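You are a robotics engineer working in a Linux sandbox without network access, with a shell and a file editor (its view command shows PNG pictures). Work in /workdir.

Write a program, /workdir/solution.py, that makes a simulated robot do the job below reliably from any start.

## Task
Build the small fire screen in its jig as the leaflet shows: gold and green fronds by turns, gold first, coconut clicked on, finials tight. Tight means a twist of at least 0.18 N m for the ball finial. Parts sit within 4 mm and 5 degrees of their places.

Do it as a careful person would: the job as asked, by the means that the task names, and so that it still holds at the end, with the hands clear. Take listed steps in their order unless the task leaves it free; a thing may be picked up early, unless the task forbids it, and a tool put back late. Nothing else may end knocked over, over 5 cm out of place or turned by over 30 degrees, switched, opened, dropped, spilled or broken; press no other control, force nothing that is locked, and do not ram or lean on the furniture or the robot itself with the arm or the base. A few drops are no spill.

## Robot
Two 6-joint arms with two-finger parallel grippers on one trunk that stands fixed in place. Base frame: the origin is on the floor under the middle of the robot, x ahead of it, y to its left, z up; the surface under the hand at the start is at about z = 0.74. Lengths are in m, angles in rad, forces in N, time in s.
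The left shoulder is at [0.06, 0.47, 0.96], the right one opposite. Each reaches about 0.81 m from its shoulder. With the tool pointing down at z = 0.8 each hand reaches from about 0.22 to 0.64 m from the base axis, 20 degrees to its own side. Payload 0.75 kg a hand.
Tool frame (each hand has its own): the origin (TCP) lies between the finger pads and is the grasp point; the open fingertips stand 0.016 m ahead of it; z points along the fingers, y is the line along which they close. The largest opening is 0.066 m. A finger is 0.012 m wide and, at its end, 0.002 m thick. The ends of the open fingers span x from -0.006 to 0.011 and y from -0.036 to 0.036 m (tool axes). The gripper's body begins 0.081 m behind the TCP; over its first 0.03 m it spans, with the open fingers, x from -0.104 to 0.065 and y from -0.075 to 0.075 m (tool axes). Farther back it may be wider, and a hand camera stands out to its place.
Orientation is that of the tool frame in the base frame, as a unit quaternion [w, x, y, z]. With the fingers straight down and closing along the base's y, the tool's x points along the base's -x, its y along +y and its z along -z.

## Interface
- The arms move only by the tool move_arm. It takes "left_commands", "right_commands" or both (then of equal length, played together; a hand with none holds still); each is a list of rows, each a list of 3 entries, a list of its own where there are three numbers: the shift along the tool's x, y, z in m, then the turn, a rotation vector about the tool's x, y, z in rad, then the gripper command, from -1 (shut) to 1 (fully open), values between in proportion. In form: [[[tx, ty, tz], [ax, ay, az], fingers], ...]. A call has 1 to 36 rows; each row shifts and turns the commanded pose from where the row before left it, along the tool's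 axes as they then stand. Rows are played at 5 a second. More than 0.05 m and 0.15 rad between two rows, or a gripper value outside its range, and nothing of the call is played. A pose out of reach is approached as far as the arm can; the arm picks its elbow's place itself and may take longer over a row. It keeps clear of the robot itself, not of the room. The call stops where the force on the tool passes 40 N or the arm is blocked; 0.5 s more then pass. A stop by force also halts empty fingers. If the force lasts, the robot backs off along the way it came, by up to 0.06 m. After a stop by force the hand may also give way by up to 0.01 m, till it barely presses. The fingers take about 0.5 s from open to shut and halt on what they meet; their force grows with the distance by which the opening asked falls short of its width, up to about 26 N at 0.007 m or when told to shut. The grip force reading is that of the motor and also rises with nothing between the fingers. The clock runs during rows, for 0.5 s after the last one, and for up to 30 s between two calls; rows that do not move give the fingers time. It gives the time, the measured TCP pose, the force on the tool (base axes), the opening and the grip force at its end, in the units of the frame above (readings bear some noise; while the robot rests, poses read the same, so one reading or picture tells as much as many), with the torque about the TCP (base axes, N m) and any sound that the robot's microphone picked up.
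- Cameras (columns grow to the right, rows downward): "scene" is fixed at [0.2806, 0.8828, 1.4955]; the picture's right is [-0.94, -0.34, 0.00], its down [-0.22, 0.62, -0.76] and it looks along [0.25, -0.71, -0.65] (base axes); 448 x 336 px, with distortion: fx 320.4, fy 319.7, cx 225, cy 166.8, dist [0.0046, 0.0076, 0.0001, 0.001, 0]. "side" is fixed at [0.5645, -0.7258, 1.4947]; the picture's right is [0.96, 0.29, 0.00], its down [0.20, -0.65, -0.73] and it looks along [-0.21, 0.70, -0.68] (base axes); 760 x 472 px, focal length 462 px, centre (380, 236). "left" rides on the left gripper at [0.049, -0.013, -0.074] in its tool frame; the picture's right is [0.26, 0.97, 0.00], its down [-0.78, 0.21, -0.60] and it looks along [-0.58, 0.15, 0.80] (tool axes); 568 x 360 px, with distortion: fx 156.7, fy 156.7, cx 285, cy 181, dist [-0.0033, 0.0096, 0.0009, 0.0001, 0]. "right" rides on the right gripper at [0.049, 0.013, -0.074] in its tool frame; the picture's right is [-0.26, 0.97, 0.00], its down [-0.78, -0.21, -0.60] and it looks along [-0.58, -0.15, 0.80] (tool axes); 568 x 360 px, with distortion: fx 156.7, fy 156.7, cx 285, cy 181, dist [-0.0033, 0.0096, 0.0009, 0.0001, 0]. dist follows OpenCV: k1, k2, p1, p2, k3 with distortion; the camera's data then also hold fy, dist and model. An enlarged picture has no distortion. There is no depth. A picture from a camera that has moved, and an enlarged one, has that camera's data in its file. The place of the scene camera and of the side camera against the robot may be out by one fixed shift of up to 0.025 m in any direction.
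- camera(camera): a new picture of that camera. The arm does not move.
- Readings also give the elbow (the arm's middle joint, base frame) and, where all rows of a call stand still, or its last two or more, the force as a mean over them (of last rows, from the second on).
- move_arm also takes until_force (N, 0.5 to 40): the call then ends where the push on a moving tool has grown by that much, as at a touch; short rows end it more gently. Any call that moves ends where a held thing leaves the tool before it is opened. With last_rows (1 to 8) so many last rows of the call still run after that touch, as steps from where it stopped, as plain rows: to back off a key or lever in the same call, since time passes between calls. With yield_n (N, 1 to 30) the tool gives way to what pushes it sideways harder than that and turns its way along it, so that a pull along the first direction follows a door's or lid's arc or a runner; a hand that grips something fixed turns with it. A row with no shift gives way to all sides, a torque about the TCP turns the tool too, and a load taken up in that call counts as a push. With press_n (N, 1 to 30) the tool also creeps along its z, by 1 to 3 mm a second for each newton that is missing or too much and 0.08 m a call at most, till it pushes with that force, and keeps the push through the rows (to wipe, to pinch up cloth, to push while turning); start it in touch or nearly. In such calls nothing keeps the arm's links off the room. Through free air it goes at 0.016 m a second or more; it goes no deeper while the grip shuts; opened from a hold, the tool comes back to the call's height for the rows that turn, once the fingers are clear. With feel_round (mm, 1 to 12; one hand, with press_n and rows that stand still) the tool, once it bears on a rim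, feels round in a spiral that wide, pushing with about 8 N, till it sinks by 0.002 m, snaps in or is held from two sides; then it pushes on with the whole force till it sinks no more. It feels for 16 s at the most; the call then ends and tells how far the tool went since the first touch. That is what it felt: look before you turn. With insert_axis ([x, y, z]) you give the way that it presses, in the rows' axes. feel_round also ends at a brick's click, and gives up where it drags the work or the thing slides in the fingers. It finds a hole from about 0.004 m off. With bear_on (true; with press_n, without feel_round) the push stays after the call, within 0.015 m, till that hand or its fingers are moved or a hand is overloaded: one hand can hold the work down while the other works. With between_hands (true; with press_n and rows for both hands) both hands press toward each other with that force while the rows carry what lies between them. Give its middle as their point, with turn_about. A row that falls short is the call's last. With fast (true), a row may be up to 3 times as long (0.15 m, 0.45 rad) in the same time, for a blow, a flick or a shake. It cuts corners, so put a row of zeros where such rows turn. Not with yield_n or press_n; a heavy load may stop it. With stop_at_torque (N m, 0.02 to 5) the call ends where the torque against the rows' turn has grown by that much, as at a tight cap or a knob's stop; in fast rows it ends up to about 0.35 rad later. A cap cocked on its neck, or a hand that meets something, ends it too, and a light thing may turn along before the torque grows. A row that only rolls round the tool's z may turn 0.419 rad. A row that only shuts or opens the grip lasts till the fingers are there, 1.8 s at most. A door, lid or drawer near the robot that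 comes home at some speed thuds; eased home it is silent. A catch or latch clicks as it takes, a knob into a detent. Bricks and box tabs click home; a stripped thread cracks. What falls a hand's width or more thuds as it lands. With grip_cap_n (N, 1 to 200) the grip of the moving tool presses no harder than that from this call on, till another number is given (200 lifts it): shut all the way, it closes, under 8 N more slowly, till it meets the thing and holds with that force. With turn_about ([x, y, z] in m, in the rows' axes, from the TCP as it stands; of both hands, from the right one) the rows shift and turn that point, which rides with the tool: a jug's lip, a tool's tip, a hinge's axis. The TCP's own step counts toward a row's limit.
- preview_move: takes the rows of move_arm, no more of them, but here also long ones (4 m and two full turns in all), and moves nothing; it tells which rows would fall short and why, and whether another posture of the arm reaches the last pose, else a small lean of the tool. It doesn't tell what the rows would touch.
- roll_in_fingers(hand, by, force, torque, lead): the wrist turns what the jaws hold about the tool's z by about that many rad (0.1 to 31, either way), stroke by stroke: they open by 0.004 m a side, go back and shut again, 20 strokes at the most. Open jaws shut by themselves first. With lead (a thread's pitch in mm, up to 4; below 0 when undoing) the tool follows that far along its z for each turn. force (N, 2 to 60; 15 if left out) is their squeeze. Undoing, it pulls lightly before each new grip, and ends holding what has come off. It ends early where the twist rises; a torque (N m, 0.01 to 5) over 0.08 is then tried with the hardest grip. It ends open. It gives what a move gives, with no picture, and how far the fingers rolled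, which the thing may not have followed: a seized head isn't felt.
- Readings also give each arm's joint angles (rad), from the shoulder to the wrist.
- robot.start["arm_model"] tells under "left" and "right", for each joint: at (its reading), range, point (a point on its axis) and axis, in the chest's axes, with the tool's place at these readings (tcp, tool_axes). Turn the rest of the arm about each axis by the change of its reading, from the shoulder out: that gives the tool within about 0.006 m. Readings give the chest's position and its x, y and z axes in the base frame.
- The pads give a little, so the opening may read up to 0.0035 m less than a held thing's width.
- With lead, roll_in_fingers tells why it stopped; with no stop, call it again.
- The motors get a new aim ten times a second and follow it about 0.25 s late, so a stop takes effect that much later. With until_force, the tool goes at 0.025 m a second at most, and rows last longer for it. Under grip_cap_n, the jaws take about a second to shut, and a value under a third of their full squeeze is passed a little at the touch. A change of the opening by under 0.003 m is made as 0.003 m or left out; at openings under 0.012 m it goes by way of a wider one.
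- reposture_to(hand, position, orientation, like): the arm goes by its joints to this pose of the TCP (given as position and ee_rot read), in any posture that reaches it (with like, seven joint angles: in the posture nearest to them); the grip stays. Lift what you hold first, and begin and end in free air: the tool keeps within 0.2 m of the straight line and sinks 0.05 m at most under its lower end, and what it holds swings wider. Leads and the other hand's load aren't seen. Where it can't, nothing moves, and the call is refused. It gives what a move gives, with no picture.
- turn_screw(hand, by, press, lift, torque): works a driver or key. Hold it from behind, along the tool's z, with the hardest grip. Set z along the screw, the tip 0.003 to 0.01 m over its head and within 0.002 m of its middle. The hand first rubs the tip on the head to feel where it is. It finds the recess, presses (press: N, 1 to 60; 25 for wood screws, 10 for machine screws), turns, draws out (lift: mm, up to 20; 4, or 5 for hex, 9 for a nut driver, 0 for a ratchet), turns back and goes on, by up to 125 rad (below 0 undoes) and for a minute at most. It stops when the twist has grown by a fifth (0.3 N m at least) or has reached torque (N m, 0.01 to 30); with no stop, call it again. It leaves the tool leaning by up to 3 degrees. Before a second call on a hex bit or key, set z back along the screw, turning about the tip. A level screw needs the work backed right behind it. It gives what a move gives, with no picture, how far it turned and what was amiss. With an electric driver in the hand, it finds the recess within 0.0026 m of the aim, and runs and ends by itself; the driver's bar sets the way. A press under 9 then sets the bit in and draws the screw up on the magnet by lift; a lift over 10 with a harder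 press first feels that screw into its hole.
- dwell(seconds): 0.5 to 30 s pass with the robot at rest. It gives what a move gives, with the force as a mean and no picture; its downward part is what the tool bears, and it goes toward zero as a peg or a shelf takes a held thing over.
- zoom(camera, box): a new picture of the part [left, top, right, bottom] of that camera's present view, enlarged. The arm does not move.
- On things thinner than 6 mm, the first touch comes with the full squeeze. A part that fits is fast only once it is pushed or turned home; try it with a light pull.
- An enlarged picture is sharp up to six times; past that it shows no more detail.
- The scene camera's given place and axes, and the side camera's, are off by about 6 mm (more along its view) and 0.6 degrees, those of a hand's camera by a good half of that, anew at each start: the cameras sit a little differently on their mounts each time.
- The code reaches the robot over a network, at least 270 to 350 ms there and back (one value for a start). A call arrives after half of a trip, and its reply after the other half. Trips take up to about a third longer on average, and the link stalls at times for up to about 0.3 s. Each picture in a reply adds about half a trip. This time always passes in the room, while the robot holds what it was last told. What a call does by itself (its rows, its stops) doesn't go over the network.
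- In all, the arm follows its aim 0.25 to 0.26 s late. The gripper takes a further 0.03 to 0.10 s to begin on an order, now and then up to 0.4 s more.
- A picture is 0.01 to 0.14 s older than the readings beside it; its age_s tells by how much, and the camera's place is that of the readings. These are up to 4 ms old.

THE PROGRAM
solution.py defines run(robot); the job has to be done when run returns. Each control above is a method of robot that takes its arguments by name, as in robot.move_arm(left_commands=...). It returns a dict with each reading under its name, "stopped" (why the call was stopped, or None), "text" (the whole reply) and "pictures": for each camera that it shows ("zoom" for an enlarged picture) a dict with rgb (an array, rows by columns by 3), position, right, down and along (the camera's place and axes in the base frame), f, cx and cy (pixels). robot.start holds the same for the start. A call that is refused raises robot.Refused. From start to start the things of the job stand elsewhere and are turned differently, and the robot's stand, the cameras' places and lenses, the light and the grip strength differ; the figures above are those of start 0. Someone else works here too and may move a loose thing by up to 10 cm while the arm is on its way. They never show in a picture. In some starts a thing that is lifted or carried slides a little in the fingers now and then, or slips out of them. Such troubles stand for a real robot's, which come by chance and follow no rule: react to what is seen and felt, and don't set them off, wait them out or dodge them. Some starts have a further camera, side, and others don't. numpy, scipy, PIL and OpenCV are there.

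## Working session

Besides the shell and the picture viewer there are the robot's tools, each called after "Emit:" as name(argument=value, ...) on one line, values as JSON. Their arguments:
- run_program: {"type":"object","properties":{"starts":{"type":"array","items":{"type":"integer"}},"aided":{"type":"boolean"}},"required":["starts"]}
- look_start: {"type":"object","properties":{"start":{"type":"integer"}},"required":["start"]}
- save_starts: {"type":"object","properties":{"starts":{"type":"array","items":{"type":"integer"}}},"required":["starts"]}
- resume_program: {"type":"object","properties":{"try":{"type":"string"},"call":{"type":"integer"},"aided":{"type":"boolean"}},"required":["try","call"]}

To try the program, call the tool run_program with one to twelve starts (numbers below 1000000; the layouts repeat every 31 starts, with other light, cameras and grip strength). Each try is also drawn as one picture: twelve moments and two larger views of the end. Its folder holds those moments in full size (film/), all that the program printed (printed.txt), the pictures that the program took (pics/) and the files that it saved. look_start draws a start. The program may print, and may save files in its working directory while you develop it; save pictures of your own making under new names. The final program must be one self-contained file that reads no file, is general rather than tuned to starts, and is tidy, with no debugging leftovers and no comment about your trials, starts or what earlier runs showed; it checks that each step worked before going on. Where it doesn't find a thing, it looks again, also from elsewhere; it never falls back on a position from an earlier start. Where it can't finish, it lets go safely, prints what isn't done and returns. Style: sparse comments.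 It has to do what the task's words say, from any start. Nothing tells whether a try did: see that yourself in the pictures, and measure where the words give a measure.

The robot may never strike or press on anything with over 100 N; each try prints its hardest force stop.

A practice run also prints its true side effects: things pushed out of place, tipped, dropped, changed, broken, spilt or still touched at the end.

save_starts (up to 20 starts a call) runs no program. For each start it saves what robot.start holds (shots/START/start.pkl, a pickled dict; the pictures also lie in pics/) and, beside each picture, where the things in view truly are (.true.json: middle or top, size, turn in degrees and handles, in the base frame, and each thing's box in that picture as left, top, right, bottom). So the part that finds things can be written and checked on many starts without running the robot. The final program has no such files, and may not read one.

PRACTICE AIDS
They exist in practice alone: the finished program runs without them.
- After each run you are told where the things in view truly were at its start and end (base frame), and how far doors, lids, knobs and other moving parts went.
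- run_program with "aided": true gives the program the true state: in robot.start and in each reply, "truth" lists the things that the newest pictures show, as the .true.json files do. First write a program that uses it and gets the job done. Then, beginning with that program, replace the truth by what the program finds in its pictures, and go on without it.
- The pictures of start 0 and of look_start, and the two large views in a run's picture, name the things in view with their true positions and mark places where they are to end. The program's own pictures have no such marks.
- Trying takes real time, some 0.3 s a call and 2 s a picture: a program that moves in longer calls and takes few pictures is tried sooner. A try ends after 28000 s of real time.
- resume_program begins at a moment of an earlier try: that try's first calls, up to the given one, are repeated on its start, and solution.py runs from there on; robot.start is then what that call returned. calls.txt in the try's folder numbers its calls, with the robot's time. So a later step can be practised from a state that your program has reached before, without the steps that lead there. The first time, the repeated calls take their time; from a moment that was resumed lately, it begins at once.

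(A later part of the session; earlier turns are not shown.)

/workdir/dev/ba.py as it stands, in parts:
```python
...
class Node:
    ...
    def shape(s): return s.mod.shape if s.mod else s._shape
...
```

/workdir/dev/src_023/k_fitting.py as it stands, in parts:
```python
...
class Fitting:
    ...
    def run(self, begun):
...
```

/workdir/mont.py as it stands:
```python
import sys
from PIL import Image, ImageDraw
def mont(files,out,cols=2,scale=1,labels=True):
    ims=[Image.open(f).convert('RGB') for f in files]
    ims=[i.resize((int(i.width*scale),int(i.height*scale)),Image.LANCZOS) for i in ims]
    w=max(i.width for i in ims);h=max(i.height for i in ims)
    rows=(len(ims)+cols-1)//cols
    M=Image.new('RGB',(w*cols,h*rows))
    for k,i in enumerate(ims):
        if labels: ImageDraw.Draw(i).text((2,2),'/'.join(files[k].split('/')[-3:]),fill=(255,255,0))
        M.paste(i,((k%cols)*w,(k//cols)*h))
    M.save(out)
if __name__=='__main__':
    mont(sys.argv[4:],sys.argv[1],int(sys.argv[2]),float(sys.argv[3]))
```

Emit:
run_program(starts=[229,230,231,232,233,234,235,236,237,238,239,240])

```text
start 229: the program ran to its end; ended at 526 s after 588 calls; force stops 0; side effects: fs foot0 on the floor; picture: runs/023_start229/film.png
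truly, at the start (base frame, m): socketed copper rail middle [0.384, 0.126, 0.796], turned -92.0 degrees; plain copper rail middle [0.315, 0.128, 0.782], turned -92.0 degrees; arched foot middle [0.597, -0.424, 0.787], turned -101.0 degrees; copper upright middle [0.53, -0.315, 0.875], turned -90.0 degrees; arched foot middle [0.396, -0.485, 0.752], turned -161.0 degrees; copper upright middle [0.58, -0.37, 0.875], turned -90.0 degrees; brass mesh panel middle [0.506, 0.608, 0.859], turned 0.0 degrees; palm trunk middle [0.372, 0.516, 0.75], turned 123.0 degrees; drooping gold frond middle [0.609, 0.381, 0.813], turned -88.0 degrees; arching gold frond middle [0.543, 0.402, 0.799], turned -87.0 degrees; rising gold frond middle [0.471, 0.403, 0.794], turned -88.0 degrees; upright gold frond middle [0.408, 0.382, 0.816], turned -87.0 degrees; drooping green frond middle [0.642, -0.138, 0.813], turned -79.0 degrees; arching green frond middle [0.582, -0.174, 0.799], turned -79.0 degrees; rising green frond middle [0.513, -0.191, 0.794], turned -79.0 degrees; upright green frond middle [0.446, -0.185, 0.816], turned -79.0 degrees
truly, at the end (base frame, m): socketed copper rail middle [0.384, 0.126, 0.796], turned -92.0 degrees; plain copper rail middle [0.315, 0.128, 0.782], turned -92.0 degrees; arched foot middle [0.114, -0.912, 0.012], turned 116.0 degrees; copper upright middle [0.53, -0.315, 0.875], turned -90.0 degrees; arched foot middle [0.535, 0.27, 0.797], turned -90.0 degrees; copper upright middle [0.58, -0.37, 0.875], turned -90.0 degrees; brass mesh panel middle [0.506, 0.608, 0.859], turned 0.0 degrees; palm trunk middle [0.372, 0.516, 0.75], turned 123.0 degrees; drooping gold frond middle [0.609, 0.381, 0.813], turned -88.0 degrees; arching gold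 frond middle [0.543, 0.402, 0.799], turned -87.0 degrees; rising gold frond middle [0.471, 0.403, 0.794], turned -88.0 degrees; upright gold frond middle [0.408, 0.382, 0.816], turned -87.0 degrees; drooping green frond middle [0.642, -0.138, 0.813], turned -79.0 degrees; arching green frond middle [0.582, -0.174, 0.799], turned -79.0 degrees; rising green frond middle [0.513, -0.191, 0.794], turned -79.0 degrees; upright green frond middle [0.446, -0.185, 0.816], turned -79.0 degrees
a move was stopped: the foot slipped out
the foot is not where it was expected
the foot cannot be found
the foot cannot be found
the foot cannot be found
giving up on the foot
Not done: foot, socketed rail, trunk, drooping gold frond, drooping green frond, arching gold frond, arching green frond, rising gold frond, rising green frond, upright gold frond, upright green frond, coconut, upright, upright, panel, plain rail, finial, finial

start 230: the program ran to its end; ended at 2356 s after 1251 calls; force stops 0; side effects: none; picture: runs/023_start230/film.png
truly, at the start (base frame, m): socketed copper rail middle [0.374, 0.159, 0.796], turned -91.0 degrees; plain copper rail middle [0.306, 0.16, 0.782], turned -91.0 degrees; arched foot middle [0.725, -0.331, 0.796], turned -96.0 degrees; copper upright middle [0.574, -0.292, 0.875], turned -85.0 degrees; arched foot middle [0.479, -0.452, 0.755], turned -64.0 degrees; copper upright middle [0.628, -0.343, 0.875], turned -85.0 degrees; brass mesh panel middle [0.443, 0.626, 0.859], turned 1.0 degrees; palm trunk middle [0.485, 0.196, 0.759], turned 69.0 degrees; drooping gold frond middle [0.596, 0.411, 0.813], turned -92.0 degrees; arching gold frond middle [0.532, 0.437, 0.799], turned -92.0 degrees; rising gold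 frond middle [0.461, 0.443, 0.794], turned -92.0 degrees; upright gold frond middle [0.396, 0.427, 0.816], turned -92.0 degrees; drooping green frond middle [0.628, -0.131, 0.813], turned -94.0 degrees; arching green frond middle [0.562, -0.151, 0.799], turned -94.0 degrees; rising green frond middle [0.491, -0.15, 0.794], turned -94.0 degrees; upright green frond middle [0.427, -0.128, 0.816], turned -94.0 degrees
truly, at the end (base frame, m): socketed copper rail middle [0.514, 0.16, 0.814], turned -90.0 degrees; plain copper rail middle [0.534, 0.16, 1.026], turned 90.0 degrees; arched foot middle [0.535, 0.0, 0.797], turned -90.0 degrees; copper upright middle [0.535, 0.32, 0.936], turned -47.0 degrees; arched foot middle [0.535, 0.32, 0.797], turned 90.0 degrees; copper upright middle [0.534, 0.0, 0.936], turned -138.0 degrees; brass mesh panel middle [0.535, 0.162, 0.918], turned -90.0 degrees; palm trunk middle [0.493, 0.088, 0.894], turned -90.0 degrees; drooping gold frond middle [0.49, 0.129, 0.885], turned -90.0 degrees; arching gold frond middle [0.493, 0.153, 0.922], turned -90.0 degrees; rising gold frond middle [0.491, 0.155, 0.968], turned -90.0 degrees; upright gold frond middle [0.496, 0.137, 1.005], turned -94.0 degrees; drooping green frond middle [0.49, 0.077, 0.893], turned -90.0 degrees; arching green frond middle [0.493, 0.055, 0.931], turned -90.0 degrees; rising green frond middle [0.489, 0.053, 0.978], turned -92.0 degrees; upright green frond middle [0.495, 0.069, 1.012], turned -90.0 degrees
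no grip brings the foot to its place
no grip brings the foot to its place
no grip brings the foot to its place
no clear path for the right arm
the left arm cannot follow a straight line
a move was stopped: the plain rail slipped out
The fire screen is built.

start 231: the program ran to its end; ended at 2441 s after 1199 calls; force stops 0; side effects: none; picture: runs/023_start231/film.png
truly, at the start (base frame, m): socketed copper rail middle [0.439, 0.06, 0.796], turned -90.0 degrees; plain copper rail middle [0.37, 0.06, 0.782], turned -90.0 degrees; arched foot middle [0.54, -0.503, 0.787], turned -87.0 degrees; copper upright middle [0.604, -0.366, 0.875], turned -88.0 degrees; arched foot middle [0.404, -0.402, 0.796], turned 53.0 degrees; copper upright middle [0.655, -0.42, 0.875], turned -88.0 degrees; brass mesh panel middle [0.512, 0.519, 0.859], turned -3.0 degrees; palm trunk middle [0.539, 0.169, 0.762], turned -75.0 degrees; drooping gold frond middle [0.639, 0.319, 0.813], turned -91.0 degrees; arching gold frond middle [0.575, 0.345, 0.799], turned -91.0 degrees; rising gold frond middle [0.504, 0.35, 0.794], turned -91.0 degrees; upright gold frond middle [0.439, 0.334, 0.816], turned -91.0 degrees; drooping green frond middle [0.719, -0.207, 0.813], turned -90.0 degrees; arching green frond middle [0.653, -0.231, 0.799], turned -90.0 degrees; rising green frond middle [0.582, -0.234, 0.794], turned -90.0 degrees; upright green frond middle [0.518, -0.216, 0.816], turned -90.0 degrees
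truly, at the end (base frame, m): socketed copper rail middle [0.564, 0.06, 0.814], turned -90.0 degrees; plain copper rail middle [0.585, 0.06, 1.026], turned -90.0 degrees; arched foot middle [0.585, -0.1, 0.797], turned -90.0 degrees; copper upright middle [0.584, -0.1, 0.935], turned -125.0 degrees; arched foot middle [0.585, 0.22, 0.797], turned 90.0 degrees; copper upright middle [0.585, 0.22, 0.935], turned -87.0 degrees; brass mesh panel middle [0.585, 0.06, 0.917], turned -90.0 degrees; palm trunk middle [0.543, -0.012, 0.894], turned -90.0 degrees; drooping gold frond middle [0.54, 0.029, 0.885], turned -90.0 degrees; arching gold frond middle [0.544, 0.052, 0.922], turned -90.0 degrees; rising gold frond middle [0.541, 0.055, 0.968], turned -90.0 degrees; upright gold frond middle [0.545, 0.037, 1.005], turned -92.0 degrees; drooping green frond middle [0.54, -0.023, 0.893], turned -90.0 degrees; arching green frond middle [0.544, -0.045, 0.931], turned -90.0 degrees; rising green frond middle [0.54, -0.047, 0.978], turned -91.0 degrees; upright green frond middle [0.545, -0.031, 1.012], turned -90.0 degrees
the foot has moved
the rising green frond has moved
the top rail does not sit on the panel
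no grip brings the plain rail to its place
no grip brings the plain rail to its place
no grip brings the plain rail to its place
the fingers missed the plain rail
The fire screen is built.

start 232: the program ran to its end; ended at 2078 s after 1085 calls; force stops 0; side effects: none; picture: runs/023_start232/film.png
truly, at the start (base frame, m): socketed copper rail middle [0.372, 0.062, 0.796], turned -91.0 degrees; plain copper rail middle [0.304, 0.063, 0.782], turned -91.0 degrees; arched foot middle [0.381, -0.364, 0.805], turned -98.0 degrees; copper upright middle [0.515, -0.382, 0.875], turned -98.0 degrees; arched foot middle [0.444, -0.494, 0.796], turned -45.0 degrees; copper upright middle [0.557, -0.443, 0.875], turned -98.0 degrees; brass mesh panel middle [0.515, 0.534, 0.859], turned 3.0 degrees; palm trunk middle [0.615, 0.097, 0.76], turned 134.0 degrees; drooping gold frond middle [0.587, 0.348, 0.813], turned -91.0 degrees; arching gold frond middle [0.522, 0.372, 0.799], turned -91.0 degrees; rising gold frond middle [0.451, 0.377, 0.794], turned -91.0 degrees; upright gold frond middle [0.386, 0.359, 0.816], turned -91.0 degrees; drooping green frond middle [0.576, -0.201, 0.813], turned -88.0 degrees; arching green frond middle [0.512, -0.227, 0.799], turned -89.0 degrees; rising green frond middle [0.441, -0.232, 0.794], turned -89.0 degrees; upright green frond middle [0.376, -0.216, 0.816], turned -89.0 degrees
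truly, at the end (base frame, m): socketed copper rail middle [0.514, 0.06, 0.814], turned -90.0 degrees; plain copper rail middle [0.535, 0.06, 1.026], turned -90.0 degrees; arched foot middle [0.535, 0.22, 0.797], turned -90.0 degrees; copper upright middle [0.535, 0.22, 0.935], turned 50.0 degrees; arched foot middle [0.535, -0.1, 0.797], turned 90.0 degrees; copper upright middle [0.535, -0.099, 0.935], turned -144.0 degrees; brass mesh panel middle [0.535, 0.061, 0.917], turned -90.0 degrees; palm trunk middle [0.493, -0.012, 0.894], turned -90.0 degrees; drooping gold frond middle [0.49, 0.029, 0.885], turned -90.0 degrees; arching gold frond middle [0.494, 0.053, 0.922], turned -90.0 degrees; rising gold frond middle [0.491, 0.056, 0.968], turned -90.0 degrees; upright gold frond middle [0.495, 0.038, 1.005], turned -92.0 degrees; drooping green frond middle [0.49, -0.022, 0.893], turned -90.0 degrees; arching green frond middle [0.494, -0.045, 0.931], turned -90.0 degrees; rising green frond middle [0.49, -0.047, 0.978], turned -91.0 degrees; upright green frond middle [0.495, -0.031, 1.012], turned -90.0 degrees
The fire screen is built.

start 233: the program ran to its end; ended at 1954 s after 1048 calls; force stops 0; side effects: none; picture: runs/023_start233/film.png
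truly, at the start (base frame, m): socketed copper rail middle [0.389, 0.21, 0.796], turned -90.0 degrees; plain copper rail middle [0.32, 0.21, 0.782], turned -90.0 degrees; arched foot middle [0.572, -0.369, 0.796], turned 161.0 degrees; copper upright middle [0.605, -0.259, 0.875], turned -105.0 degrees; arched foot middle [0.404, -0.17, 0.767], turned 64.0 degrees; copper upright middle [0.639, -0.325, 0.875], turned -105.0 degrees; brass mesh panel middle [0.447, 0.692, 0.859], turned 15.0 degrees; palm trunk middle [0.585, 0.353, 0.762], turned 52.0 degrees; drooping gold frond middle [0.601, 0.494, 0.813], turned -86.0 degrees; arching gold frond middle [0.534, 0.513, 0.799], turned -86.0 degrees; rising gold frond middle [0.463, 0.513, 0.794], turned -86.0 degrees; upright gold frond middle [0.4, 0.49, 0.816], turned -86.0 degrees; drooping green frond middle [0.635, -0.063, 0.813], turned -92.0 degrees; arching green frond middle [0.569, -0.085, 0.799], turned -92.0 degrees; rising green frond middle [0.498, -0.087, 0.794], turned -92.0 degrees; upright green frond middle [0.434, -0.067, 0.816], turned -92.0 degrees
truly, at the end (base frame, m): socketed copper rail middle [0.513, 0.21, 0.814], turned -90.0 degrees; plain copper rail middle [0.534, 0.21, 1.026], turned -90.0 degrees; arched foot middle [0.535, 0.05, 0.797], turned -90.0 degrees; copper upright middle [0.534, 0.37, 0.936], turned 15.0 degrees; arched foot middle [0.535, 0.37, 0.797], turned 90.0 degrees; copper upright middle [0.534, 0.05, 0.936], turned -132.0 degrees; brass mesh panel middle [0.534, 0.21, 0.917], turned -90.0 degrees; palm trunk middle [0.492, 0.138, 0.894], turned -90.0 degrees; drooping gold frond middle [0.49, 0.179, 0.885], turned -90.0 degrees; arching gold frond middle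 [0.493, 0.203, 0.922], turned -90.0 degrees; rising gold frond middle [0.49, 0.206, 0.968], turned -90.0 degrees; upright gold frond middle [0.495, 0.187, 1.005], turned -94.0 degrees; drooping green frond middle [0.49, 0.128, 0.893], turned -90.0 degrees; arching green frond middle [0.493, 0.105, 0.931], turned -90.0 degrees; rising green frond middle [0.489, 0.103, 0.978], turned -92.0 degrees; upright green frond middle [0.494, 0.119, 1.012], turned -90.0 degrees
no grip brings the drooping green frond to its place
The fire screen is built.

start 234: the program ran to its end; ended at 2265 s after 1151 calls; force stops 0; side effects: none; picture: runs/023_start234/film.png
truly, at the start (base frame, m): socketed copper rail middle [0.373, 0.097, 0.796], turned -87.0 degrees; plain copper rail middle [0.304, 0.094, 0.782], turned -87.0 degrees; arched foot middle [0.626, -0.388, 0.787], turned -155.0 degrees; copper upright middle [0.509, -0.321, 0.875], turned -94.0 degrees; arched foot middle [0.484, -0.469, 0.787], turned 115.0 degrees; copper upright middle [0.555, -0.38, 0.875], turned -94.0 degrees; brass mesh panel middle [0.575, 0.587, 0.859], turned 3.0 degrees; palm trunk middle [0.526, 0.283, 0.761], turned -148.0 degrees; drooping gold frond middle [0.606, 0.366, 0.813], turned -88.0 degrees; arching gold frond middle [0.54, 0.387, 0.799], turned -88.0 degrees; rising gold frond middle [0.469, 0.389, 0.794], turned -88.0 degrees; upright gold frond middle [0.405, 0.369, 0.816], turned -88.0 degrees; drooping green frond middle [0.598, -0.149, 0.813], turned -90.0 degrees; arching green frond middle [0.533, -0.173, 0.799], turned -90.0 degrees; rising green frond middle [0.462, -0.177, 0.794], turned -90.0 degrees; upright green frond middle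 [0.397, -0.159, 0.816], turned -90.0 degrees
truly, at the end (base frame, m): socketed copper rail middle [0.513, 0.11, 0.814], turned -90.0 degrees; plain copper rail middle [0.535, 0.11, 1.026], turned -90.0 degrees; arched foot middle [0.535, -0.05, 0.797], turned 90.0 degrees; copper upright middle [0.535, 0.27, 0.936], turned 91.0 degrees; arched foot middle [0.535, 0.27, 0.797], turned -90.0 degrees; copper upright middle [0.535, -0.05, 0.936], turned -139.0 degrees; brass mesh panel middle [0.535, 0.112, 0.918], turned -90.0 degrees; palm trunk middle [0.493, 0.037, 0.894], turned -90.0 degrees; drooping gold frond middle [0.49, 0.079, 0.885], turned -90.0 degrees; arching gold frond middle [0.494, 0.102, 0.922], turned -90.0 degrees; rising gold frond middle [0.491, 0.105, 0.968], turned -90.0 degrees; upright gold frond middle [0.495, 0.087, 1.005], turned -93.0 degrees; drooping green frond middle [0.49, 0.027, 0.893], turned -90.0 degrees; arching green frond middle [0.493, 0.005, 0.931], turned -90.0 degrees; rising green frond middle [0.489, 0.003, 0.978], turned -92.0 degrees; upright green frond middle [0.495, 0.019, 1.012], turned -90.0 degrees
a move was stopped: the panel slipped out
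The fire screen is built.

start 235: the program ran to its end; ended at 1847 s after 979 calls; force stops 0; side effects: none; picture: runs/023_start235/film.png
truly, at the start (base frame, m): socketed copper rail middle [0.37, 0.11, 0.796], turned -88.0 degrees; plain copper rail middle [0.301, 0.107, 0.782], turned -88.0 degrees; arched foot middle [0.452, -0.342, 0.805], turned -59.0 degrees; copper upright middle [0.554, -0.321, 0.875], turned -72.0 degrees; arched foot middle [0.484, -0.435, 0.787], turned 107.0 degrees; copper upright middle [0.619, -0.358, 0.875], turned -72.0 degrees; brass mesh panel middle [0.472, 0.592, 0.859], turned -2.0 degrees; palm trunk middle [0.408, 0.5, 0.769], turned -45.0 degrees; drooping gold frond middle [0.603, 0.404, 0.813], turned -92.0 degrees; arching gold frond middle [0.539, 0.431, 0.799], turned -92.0 degrees; rising gold frond middle [0.468, 0.437, 0.794], turned -92.0 degrees; upright gold frond middle [0.403, 0.421, 0.816], turned -92.0 degrees; drooping green frond middle [0.62, -0.149, 0.813], turned -88.0 degrees; arching green frond middle [0.556, -0.175, 0.799], turned -88.0 degrees; rising green frond middle [0.485, -0.181, 0.794], turned -88.0 degrees; upright green frond middle [0.42, -0.166, 0.816], turned -88.0 degrees
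truly, at the end (base frame, m): socketed copper rail middle [0.513, 0.11, 0.814], turned -90.0 degrees; plain copper rail middle [0.534, 0.11, 1.026], turned 90.0 degrees; arched foot middle [0.535, 0.27, 0.797], turned 90.0 degrees; copper upright middle [0.535, 0.27, 0.935], turned -130.0 degrees; arched foot middle [0.535, -0.05, 0.797], turned 90.0 degrees; copper upright middle [0.535, -0.05, 0.935], turned -77.0 degrees; brass mesh panel middle [0.535, 0.109, 0.917], turned -90.0 degrees; palm trunk middle [0.493, 0.037, 0.894], turned -90.0 degrees; drooping gold frond middle [0.49, 0.079, 0.885], turned -90.0 degrees; arching gold frond middle [0.494, 0.102, 0.922], turned -90.0 degrees; rising gold frond middle [0.491, 0.105, 0.968], turned -90.0 degrees; upright gold frond middle [0.494, 0.087, 1.005], turned -91.0 degrees; drooping green frond middle [0.49, 0.027, 0.893], turned -90.0 degrees; arching green frond middle [0.494, 0.005, 0.931], turned -90.0 degrees; rising green frond middle [0.489, 0.003, 0.978], turned -92.0 degrees; upright green frond middle [0.495, 0.019, 1.012], turned -90.0 degrees
The fire screen is built.

start 236: the program ran to its end; ended at 1384 s after 982 calls; force stops 2, the hardest at 41 N; side effects: fs post1 on the floor; picture: runs/023_start236/film.png
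truly, at the start (base frame, m): socketed copper rail middle [0.382, 0.116, 0.796], turned -88.0 degrees; plain copper rail middle [0.313, 0.114, 0.782], turned -88.0 degrees; arched foot middle [0.425, -0.33, 0.805], turned -97.0 degrees; copper upright middle [0.559, -0.346, 0.875], turned -97.0 degrees; arched foot middle [0.38, -0.447, 0.796], turned -49.0 degrees; copper upright middle [0.602, -0.406, 0.875], turned -97.0 degrees; brass mesh panel middle [0.463, 0.542, 0.859], turned -2.0 degrees; palm trunk middle [0.488, 0.72, 0.76], turned -82.0 degrees; drooping gold frond middle [0.598, 0.369, 0.813], turned -90.0 degrees; arching gold frond middle [0.533, 0.393, 0.799], turned -90.0 degrees; rising gold frond middle [0.462, 0.397, 0.794], turned -90.0 degrees; upright gold frond middle [0.397, 0.379, 0.816], turned -90.0 degrees; drooping green frond middle [0.622, -0.173, 0.813], turned -97.0 degrees; arching green frond middle [0.555, -0.188, 0.799], turned -97.0 degrees; rising green frond middle [0.484, -0.183, 0.794], turned -97.0 degrees; upright green frond middle [0.422, -0.157, 0.816], turned -97.0 degrees
truly, at the end (base frame, m): socketed copper rail middle [0.513, 0.11, 0.814], turned -90.0 degrees; plain copper rail middle [0.314, 0.113, 0.782], turned -88.0 degrees; arched foot middle [0.535, -0.05, 0.797], turned -90.0 degrees; copper upright middle [0.533, 0.27, 0.936], turned 155.0 degrees; arched foot middle [0.535, 0.27, 0.797], turned 90.0 degrees; brass mesh panel middle [0.463, 0.542, 0.859], turned -2.0 degrees; palm trunk middle [0.491, 0.038, 0.894], turned -90.0 degrees; drooping gold frond middle [0.489, 0.079, 0.884], turned -90.0 degrees; arching gold frond middle [0.491, 0.103, 0.922], turned -90.0 degrees; rising gold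 frond middle [0.488, 0.106, 0.968], turned -90.0 degrees; upright gold frond middle [0.49, 0.087, 1.005], turned -90.0 degrees; drooping green frond middle [0.489, 0.028, 0.893], turned -90.0 degrees; arching green frond middle [0.491, 0.005, 0.931], turned -90.0 degrees; rising green frond middle [0.488, 0.003, 0.977], turned -90.0 degrees; upright green frond middle [0.491, 0.019, 1.012], turned -90.0 degrees; ball finial middle [0.344, -0.112, 0.76], turned -148.0 degrees
a move was stopped: stopped in row 3 (left hand): the force on the tool passed its limit at 41 N (the readings are from after the stop); the commanded pose is now the measured one
a move was stopped: the arching gold frond slipped out
the upright has moved
the upright is not where it was expected
the upright is not where it was expected
a move was stopped: the upright slipped out
the upright cannot be found
the upright cannot be found
giving up on the upright
Not done: upright, panel, plain rail, finial, finial

start 237: the program ran to its end; ended at 2164 s after 1100 calls; force stops 0; side effects: none; picture: runs/023_start237/film.png
truly, at the start (base frame, m): socketed copper rail middle [0.369, 0.103, 0.796], turned -91.0 degrees; plain copper rail middle [0.3, 0.105, 0.782], turned -91.0 degrees; arched foot middle [0.413, -0.398, 0.805], turned -66.0 degrees; copper upright middle [0.536, -0.343, 0.875], turned -66.0 degrees; arched foot middle [0.488, -0.481, 0.796], turned -36.0 degrees; copper upright middle [0.604, -0.374, 0.875], turned -66.0 degrees; brass mesh panel middle [0.449, 0.58, 0.859], turned 12.0 degrees; palm trunk middle [0.51, 0.149, 0.76], turned -61.0 degrees; drooping gold frond middle [0.613, 0.374, 0.813], turned -92.0 degrees; arching gold frond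 middle [0.549, 0.399, 0.799], turned -91.0 degrees; rising gold frond middle [0.478, 0.405, 0.794], turned -91.0 degrees; upright gold frond middle [0.413, 0.389, 0.816], turned -91.0 degrees; drooping green frond middle [0.602, -0.154, 0.813], turned -88.0 degrees; arching green frond middle [0.538, -0.18, 0.799], turned -88.0 degrees; rising green frond middle [0.468, -0.187, 0.794], turned -88.0 degrees; upright green frond middle [0.402, -0.171, 0.816], turned -88.0 degrees
truly, at the end (base frame, m): socketed copper rail middle [0.514, 0.11, 0.814], turned -90.0 degrees; plain copper rail middle [0.534, 0.11, 1.026], turned 90.0 degrees; arched foot middle [0.535, -0.05, 0.797], turned -90.0 degrees; copper upright middle [0.535, 0.27, 0.936], turned -34.0 degrees; arched foot middle [0.535, 0.27, 0.797], turned 90.0 degrees; copper upright middle [0.534, -0.05, 0.936], turned -129.0 degrees; brass mesh panel middle [0.534, 0.111, 0.917], turned -90.0 degrees; palm trunk middle [0.493, 0.037, 0.894], turned -90.0 degrees; drooping gold frond middle [0.49, 0.079, 0.885], turned -90.0 degrees; arching gold frond middle [0.494, 0.102, 0.922], turned -90.0 degrees; rising gold frond middle [0.491, 0.105, 0.968], turned -90.0 degrees; upright gold frond middle [0.495, 0.087, 1.005], turned -93.0 degrees; drooping green frond middle [0.49, 0.027, 0.893], turned -90.0 degrees; arching green frond middle [0.494, 0.005, 0.931], turned -90.0 degrees; rising green frond middle [0.489, 0.003, 0.978], turned -92.0 degrees; upright green frond middle [0.495, 0.019, 1.012], turned -90.0 degrees
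the arching green frond has moved
the upright gold frond sticks to the gold rack
The fire screen is built.

start 238: the program ran to its end; ended at 2313 s after 1213 calls; force stops 0; side effects: none; picture: runs/023_start238/film.png
truly, at the start (base frame, m): socketed copper rail middle [0.425, 0.126, 0.796], turned -87.0 degrees; plain copper rail middle [0.356, 0.123, 0.782], turned -87.0 degrees; arched foot middle [0.443, -0.38, 0.796], turned -178.0 degrees; copper upright middle [0.572, -0.305, 0.875], turned -88.0 degrees; arched foot middle [0.659, -0.442, 0.787], turned -115.0 degrees; copper upright middle [0.624, -0.358, 0.875], turned -88.0 degrees; brass mesh panel middle [0.516, 0.572, 0.859], turned 6.0 degrees; palm trunk middle [0.62, 0.202, 0.76], turned -58.0 degrees; drooping gold frond middle [0.652, 0.369, 0.813], turned -90.0 degrees; arching gold frond middle [0.587, 0.393, 0.799], turned -90.0 degrees; rising gold frond middle [0.516, 0.398, 0.794], turned -90.0 degrees; upright gold frond middle [0.451, 0.38, 0.816], turned -90.0 degrees; drooping green frond middle [0.648, -0.149, 0.813], turned -90.0 degrees; arching green frond middle [0.583, -0.173, 0.799], turned -90.0 degrees; rising green frond middle [0.512, -0.177, 0.794], turned -90.0 degrees; upright green frond middle [0.447, -0.159, 0.816], turned -90.0 degrees
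truly, at the end (base frame, m): socketed copper rail middle [0.564, 0.11, 0.814], turned -90.0 degrees; plain copper rail middle [0.585, 0.11, 1.026], turned -90.0 degrees; arched foot middle [0.585, 0.27, 0.797], turned 90.0 degrees; copper upright middle [0.585, -0.05, 0.935], turned -101.0 degrees; arched foot middle [0.585, -0.05, 0.797], turned -90.0 degrees; copper upright middle [0.585, 0.27, 0.935], turned -89.0 degrees; brass mesh panel middle [0.585, 0.109, 0.917], turned -90.0 degrees; palm trunk middle [0.543, 0.038, 0.894], turned -90.0 degrees; drooping gold frond middle [0.541, 0.079, 0.885], turned -90.0 degrees; arching gold frond middle [0.544, 0.103, 0.922], turned -90.0 degrees; rising gold frond middle [0.541, 0.106, 0.968], turned -90.0 degrees; upright gold frond middle [0.546, 0.087, 1.005], turned -94.0 degrees; drooping green frond middle [0.54, 0.028, 0.893], turned -90.0 degrees; arching green frond middle [0.544, 0.005, 0.931], turned -90.0 degrees; rising green frond middle [0.54, 0.003, 0.978], turned -92.0 degrees; upright green frond middle [0.545, 0.019, 1.012], turned -90.0 degrees
the hand is blocked at the rising green frond
the rising green frond is not where it was expected
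the right arm cannot follow a straight line
no grip brings the rising green frond to its place
the rising green frond has moved
the upright green frond does not sit in its place
the upright has moved
The fire screen is built.

start 239: the program ran to its end; ended at 1913 s after 1057 calls; force stops 0; side effects: none; picture: runs/023_start239/film.png
truly, at the start (base frame, m): socketed copper rail middle [0.389, 0.06, 0.796], turned -90.0 degrees; plain copper rail middle [0.32, 0.06, 0.782], turned -90.0 degrees; arched foot middle [0.511, -0.479, 0.787], turned 104.0 degrees; copper upright middle [0.57, -0.348, 0.875], turned -88.0 degrees; arched foot middle [0.371, -0.473, 0.796], turned 150.0 degrees; copper upright middle [0.621, -0.402, 0.875], turned -88.0 degrees; brass mesh panel middle [0.458, 0.503, 0.859], turned 3.0 degrees; palm trunk middle [0.339, 0.401, 0.769], turned -47.0 degrees; drooping gold frond middle [0.604, 0.327, 0.813], turned -87.0 degrees; arching gold frond middle [0.538, 0.347, 0.799], turned -87.0 degrees; rising gold frond middle [0.467, 0.348, 0.794], turned -87.0 degrees; upright gold frond middle [0.404, 0.326, 0.816], turned -87.0 degrees; drooping green frond middle [0.603, -0.201, 0.813], turned -89.0 degrees; arching green frond middle [0.538, -0.225, 0.799], turned -89.0 degrees; rising green frond middle [0.467, -0.23, 0.794], turned -89.0 degrees; upright green frond middle [0.402, -0.212, 0.816], turned -89.0 degrees
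truly, at the end (base frame, m): socketed copper rail middle [0.514, 0.06, 0.814], turned -90.0 degrees; plain copper rail middle [0.535, 0.06, 1.026], turned -90.0 degrees; arched foot middle [0.535, -0.1, 0.797], turned 90.0 degrees; copper upright middle [0.535, -0.1, 0.935], turned -96.0 degrees; arched foot middle [0.535, 0.22, 0.797], turned -90.0 degrees; copper upright middle [0.535, 0.22, 0.935], turned -127.0 degrees; brass mesh panel middle [0.535, 0.061, 0.917], turned -90.0 degrees; palm trunk middle [0.493, -0.012, 0.894], turned -90.0 degrees; drooping gold frond middle [0.491, 0.029, 0.885], turned -91.0 degrees; arching gold frond middle [0.494, 0.053, 0.922], turned -90.0 degrees; rising gold frond middle [0.491, 0.056, 0.968], turned -90.0 degrees; upright gold frond middle [0.496, 0.037, 1.005], turned -94.0 degrees; drooping green frond middle [0.49, -0.022, 0.893], turned -90.0 degrees; arching green frond middle [0.494, -0.045, 0.931], turned -90.0 degrees; rising green frond middle [0.49, -0.047, 0.978], turned -92.0 degrees; upright green frond middle [0.495, -0.031, 1.012], turned -90.0 degrees
The fire screen is built.

start 240: the program ran to its end; ended at 2002 s after 1081 calls; force stops 0; side effects: none; picture: runs/023_start240/film.png
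truly, at the start (base frame, m): socketed copper rail middle [0.389, 0.052, 0.796], turned -90.0 degrees; plain copper rail middle [0.321, 0.052, 0.782], turned -90.0 degrees; arched foot middle [0.753, -0.328, 0.796], turned 74.0 degrees; copper upright middle [0.636, -0.337, 0.875], turned -89.0 degrees; arched foot middle [0.553, -0.441, 0.796], turned -112.0 degrees; copper upright middle [0.687, -0.391, 0.875], turned -89.0 degrees; brass mesh panel middle [0.461, 0.549, 0.859], turned 8.0 degrees; palm trunk middle [0.492, 0.155, 0.763], turned 124.0 degrees; drooping gold frond middle [0.579, 0.342, 0.813], turned -84.0 degrees; arching gold frond middle [0.511, 0.359, 0.799], turned -84.0 degrees; rising gold frond middle [0.44, 0.355, 0.794], turned -84.0 degrees; upright gold frond middle [0.378, 0.33, 0.816], turned -84.0 degrees; drooping green frond middle [0.598, -0.199, 0.813], turned -90.0 degrees; arching green frond middle [0.533, -0.223, 0.799], turned -90.0 degrees; rising green frond middle [0.462, -0.227, 0.794], turned -90.0 degrees; upright green frond middle [0.397, -0.209, 0.816], turned -90.0 degrees
truly, at the end (base frame, m): socketed copper rail middle [0.514, 0.06, 0.814], turned -90.0 degrees; plain copper rail middle [0.535, 0.06, 1.026], turned -90.0 degrees; arched foot middle [0.535, -0.1, 0.797], turned 90.0 degrees; copper upright middle [0.535, 0.22, 0.936], turned 100.0 degrees; arched foot middle [0.535, 0.22, 0.797], turned 90.0 degrees; copper upright middle [0.535, -0.1, 0.935], turned -94.0 degrees; brass mesh panel middle [0.535, 0.061, 0.917], turned -90.0 degrees; palm trunk middle [0.493, -0.012, 0.894], turned -90.0 degrees; drooping gold frond middle [0.491, 0.029, 0.885], turned -91.0 degrees; arching gold frond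 middle [0.495, 0.053, 0.922], turned -91.0 degrees; rising gold frond middle [0.492, 0.056, 0.968], turned -91.0 degrees; upright gold frond middle [0.496, 0.037, 1.005], turned -93.0 degrees; drooping green frond middle [0.491, -0.022, 0.893], turned -91.0 degrees; arching green frond middle [0.494, -0.045, 0.931], turned -91.0 degrees; rising green frond middle [0.49, -0.047, 0.978], turned -91.0 degrees; upright green frond middle [0.496, -0.031, 1.012], turned -90.0 degrees
a move was stopped: the foot slipped out
no grip brings the foot to its place
no grip brings the foot to its place
no grip brings the foot to its place
The fire screen is built.
```

```bash
cd /workdir; rm -f v/*; python - <<'EOF'
import cv2,glob,numpy as np,os,subprocess
def pics(s): return sorted(glob.glob(f'runs/023_start{s}/pics/*_zoom.png'),key=lambda f:int(os.path.basename(f).split('_')[0]))
ok=(230,231,232,233,234,235,237,238,239,240)
whole=[max(pics(s)[-4:],key=lambda f:cv2.imread(f).shape[1]+1e-4*int(os.path.basename(f).split('_')[0])) for s in ok]
subprocess.run(['python','mont.py','v/a.png','4','0.62',*whole])
fin=[]
for s in ok:
    P=pics(s); n=[int(os.path.basename(f).split('_')[0]) for f in P]
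    starts=[k for k in range(len(P)-60,len(P)) if n[k]-n[k-1]>1]
    big=[k for k in starts if n[k]-n[k-1]>=20]
    ends=[k for k in big if k+2 not in big and k+3 not in big and k+4 not in big]
    ends=[k+2 if k+2 in starts and n[k+2]-n[k+1]>=5 else k for k in ends][-2:]
    print(s,[n[k] for k in ends]); fin+=[P[k] for k in ends]
subprocess.run(['python','mont.py','v/b.png','6','0.55',*fin])
EOF
for s in 229 236; do ls runs/023_start$s/pics | grep png | cut -d_ -f1 | sort -n | awk '{ if ($1-p>1) printf "| "; printf "%d ", $1; p=$1 }' | tr '|' '\n' | awk '{printf "%s-%s ", $1, $NF}' | tail -c 420; echo; done
```

```text
230 [1091, 1315]
231 [1086, 1264]
232 [938, 1145]
233 [901, 1108]
234 [1037, 1213]
235 [862, 1038]
237 [979, 1161]
238 [1080, 1276]
239 [877, 1115]
240 [981, 1143]
0-0 3-4 7-8 11-12 14-15 18-22 24-30 32-38 40-47 49-58 60-70 72-82 84-89 91-92 95-96 101-102 108-113 116-117 122-123 128-129 138-139 141-141 143-144 149-149 151-151 154-155 159-162 165-185 187-210 212-223 227-247 249-268 270-272 275-277 279-309 311-321 325-357 359-384 388-421 423-430 433-435 437-473 475-476 479-498 500-531 535-577 579-582 585-610 612-627 
87 493-493 496-497 501-502 507-508 510-512 514-515 521-522 531-532 536-537 540-541 544-545 549-551 554-556 558-560 567-569 572-573 575-576 581-582 587-588 595-597 599-600 606-607 610-611 613-614 618-619 622-623 625-626 630-631 638-639 641-642 646-647 652-655 658-659 666-668 670-671 676-677 680-681 685-686 690-691 693-700 702-704 706-710 712-713 716-719 721-771 774-814 816-823 826-873 876-892 894-938 941-989 993-1040 
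```

View /workdir/v/a.png

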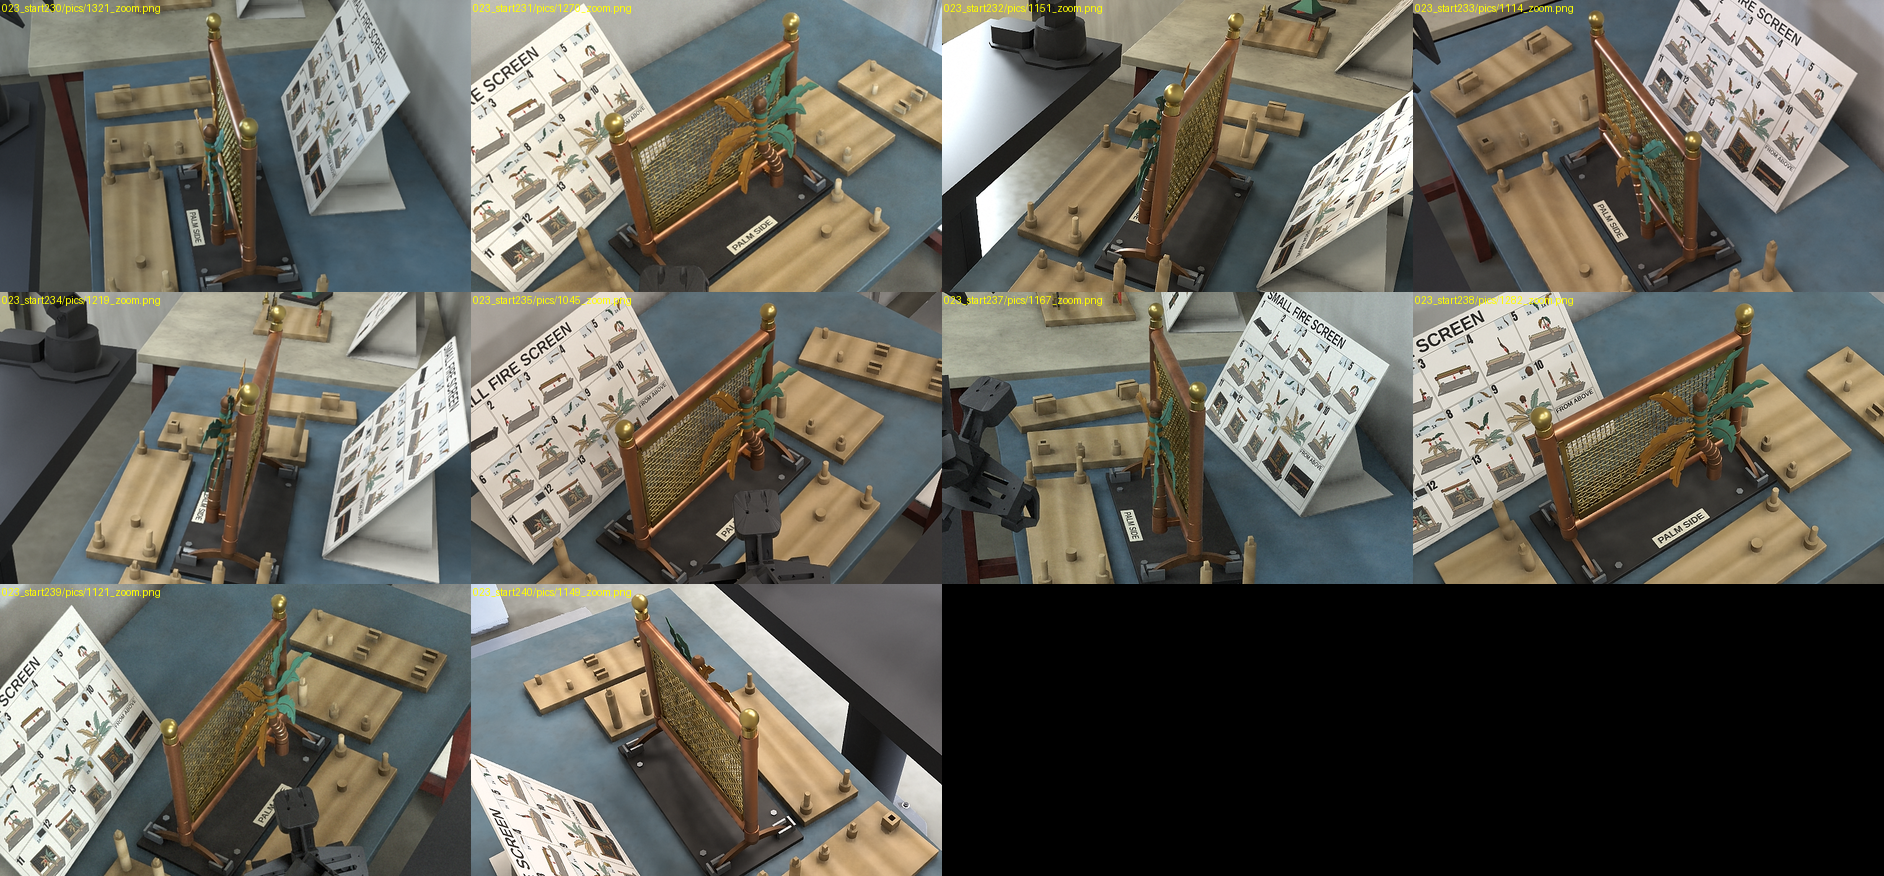

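View /workdir/v/b.png

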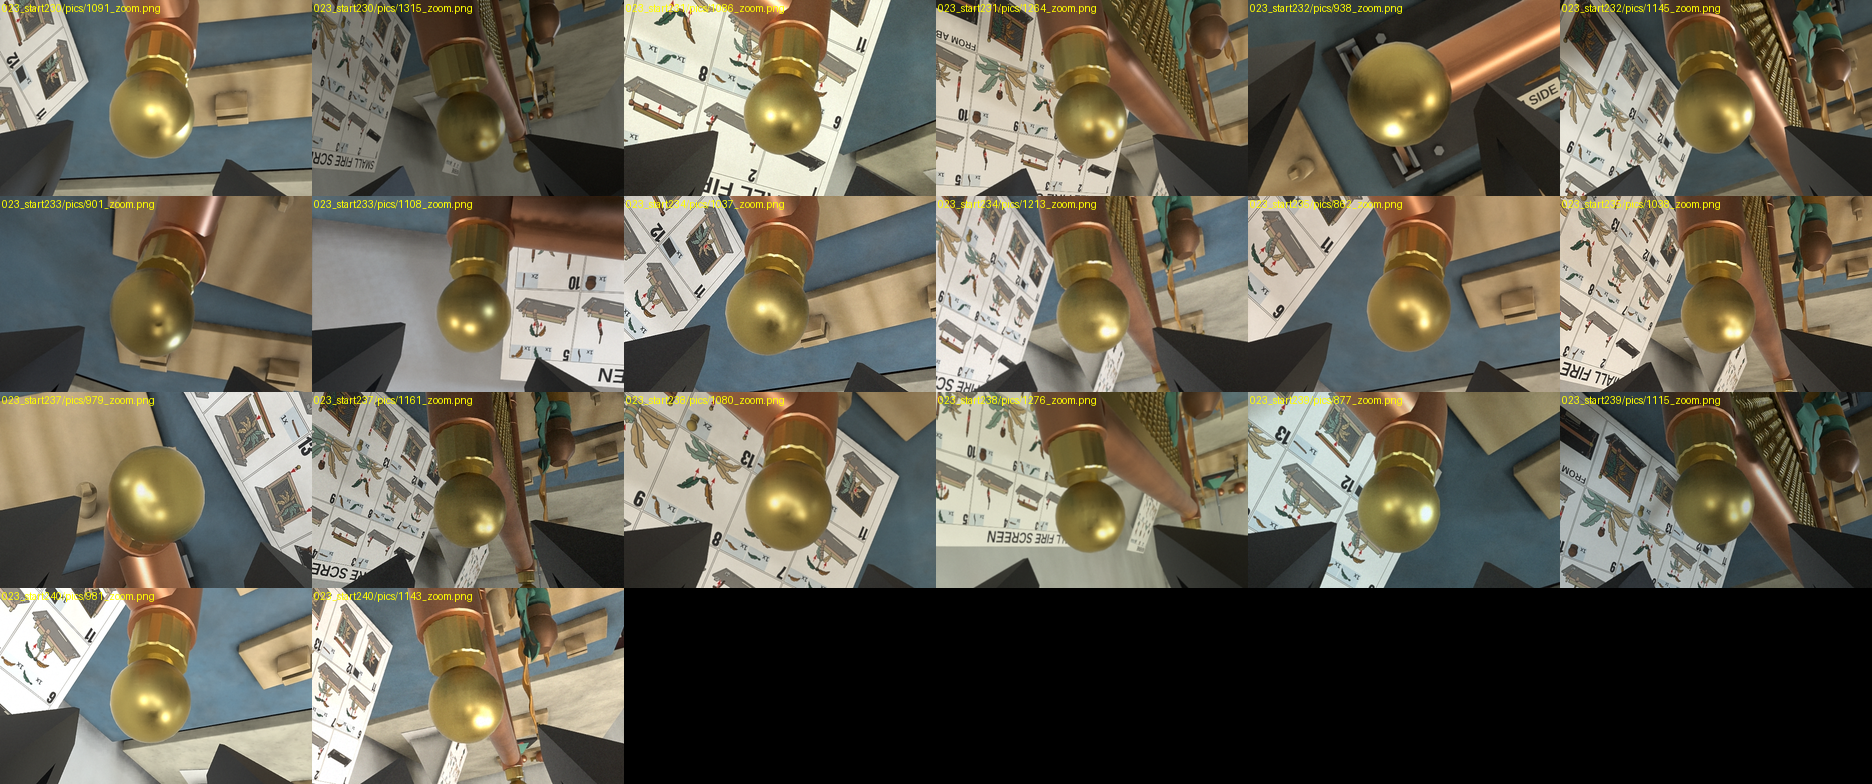

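```bash
cd /workdir; rm -f v/*; python mont.py v/a.png 6 0.42 runs/023_start229/pics/{101,102,108,109,116,117,122,123,128,129,138,139,141,143,144,149,151,154,155,159,160,161,162}_zoom.png;  python mont.py v/b.png 6 0.42 runs/023_start236/pics/{685,686,690,691,693,694,695,696,702,703,704,706,707,708,709,710,712,713,716,717,718,719}_zoom.png; awk '$1>=92 && $1<=140 {printf "%s:%s:%s ", $1, $2, substr($4,1,1)}' runs/023_start229/calls.txt; echo; awk '$1>=615 && $1<=670 {printf "%s:%s:%s ", $1,$2, substr($4,1,1)}' runs/023_start236/calls.txt; grep -i -E "stop" runs/023_start236/calls.txt | head -5
```

```text
92:107.7:m 93:108.0:z 94:108.4:z 95:108.9:z 96:109.6:z 97:110.1:z 98:110.6:z 99:124.6:m 100:124.9:z 101:125.4:z 102:127.6:m 103:129.0:m 104:132.2:m 105:132.6:z 106:133.0:z 107:141.8:m 108:143.3:m 109:147.5:m 110:147.8:z 111:148.3:z 112:150.6:m 113:152.0:m 114:153.5:m 115:155.3:m 116:160.4:m 117:168.1:m 118:168.4:z 119:168.8:z 120:169.3:z 121:170.9:m 122:171.3:z 123:171.7:z 124:173.3:m 125:174.8:m 126:176.2:m 127:177.4:m 128:177.8:z 129:178.2:z 130:179.9:m 131:181.8:m 132:182.2:z 133:182.7:z 134:189.3:m 135:194.7:m 136:195.0:z 137:195.5:z 138:196.0:z 139:196.5:z 140:202.4:m 
615:1062.1:z 616:1062.6:z 617:1064.3:m 618:1065.7:m 619:1067.3:m 620:1068.6:m 621:1068.9:z 622:1069.4:z 623:1071.0:m 624:1072.9:m 625:1073.2:z 626:1073.7:z 627:1082.3:m 628:1089.2:m 629:1089.6:z 630:1090.1:z 631:1092.3:m 632:1093.8:m 633:1096.4:m 634:1096.8:z 635:1097.2:z 636:1102.2:m 637:1102.6:z 638:1103.0:z 639:1103.6:z 640:1104.2:z 641:1106.2:z 642:1106.6:z 643:1107.1:z 644:1107.6:z 645:1115.3:m 646:1115.7:z 647:1116.2:z 648:1116.6:z 649:1124.1:m 650:1124.5:z 651:1125.3:z 652:1125.7:z 653:1126.2:z 654:1126.7:z 655:1134.5:m 656:1134.8:z 657:1135.3:z 658:1141.3:m 659:1144.8:m 660:1145.1:z 661:1145.6:z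 662:1146.1:z 663:1146.9:z 664:1147.4:z 665:1147.9:z 666:1148.7:z 667:1149.2:z 668:1149.6:z 669:1150.5:z 670:1151.0:z 
```

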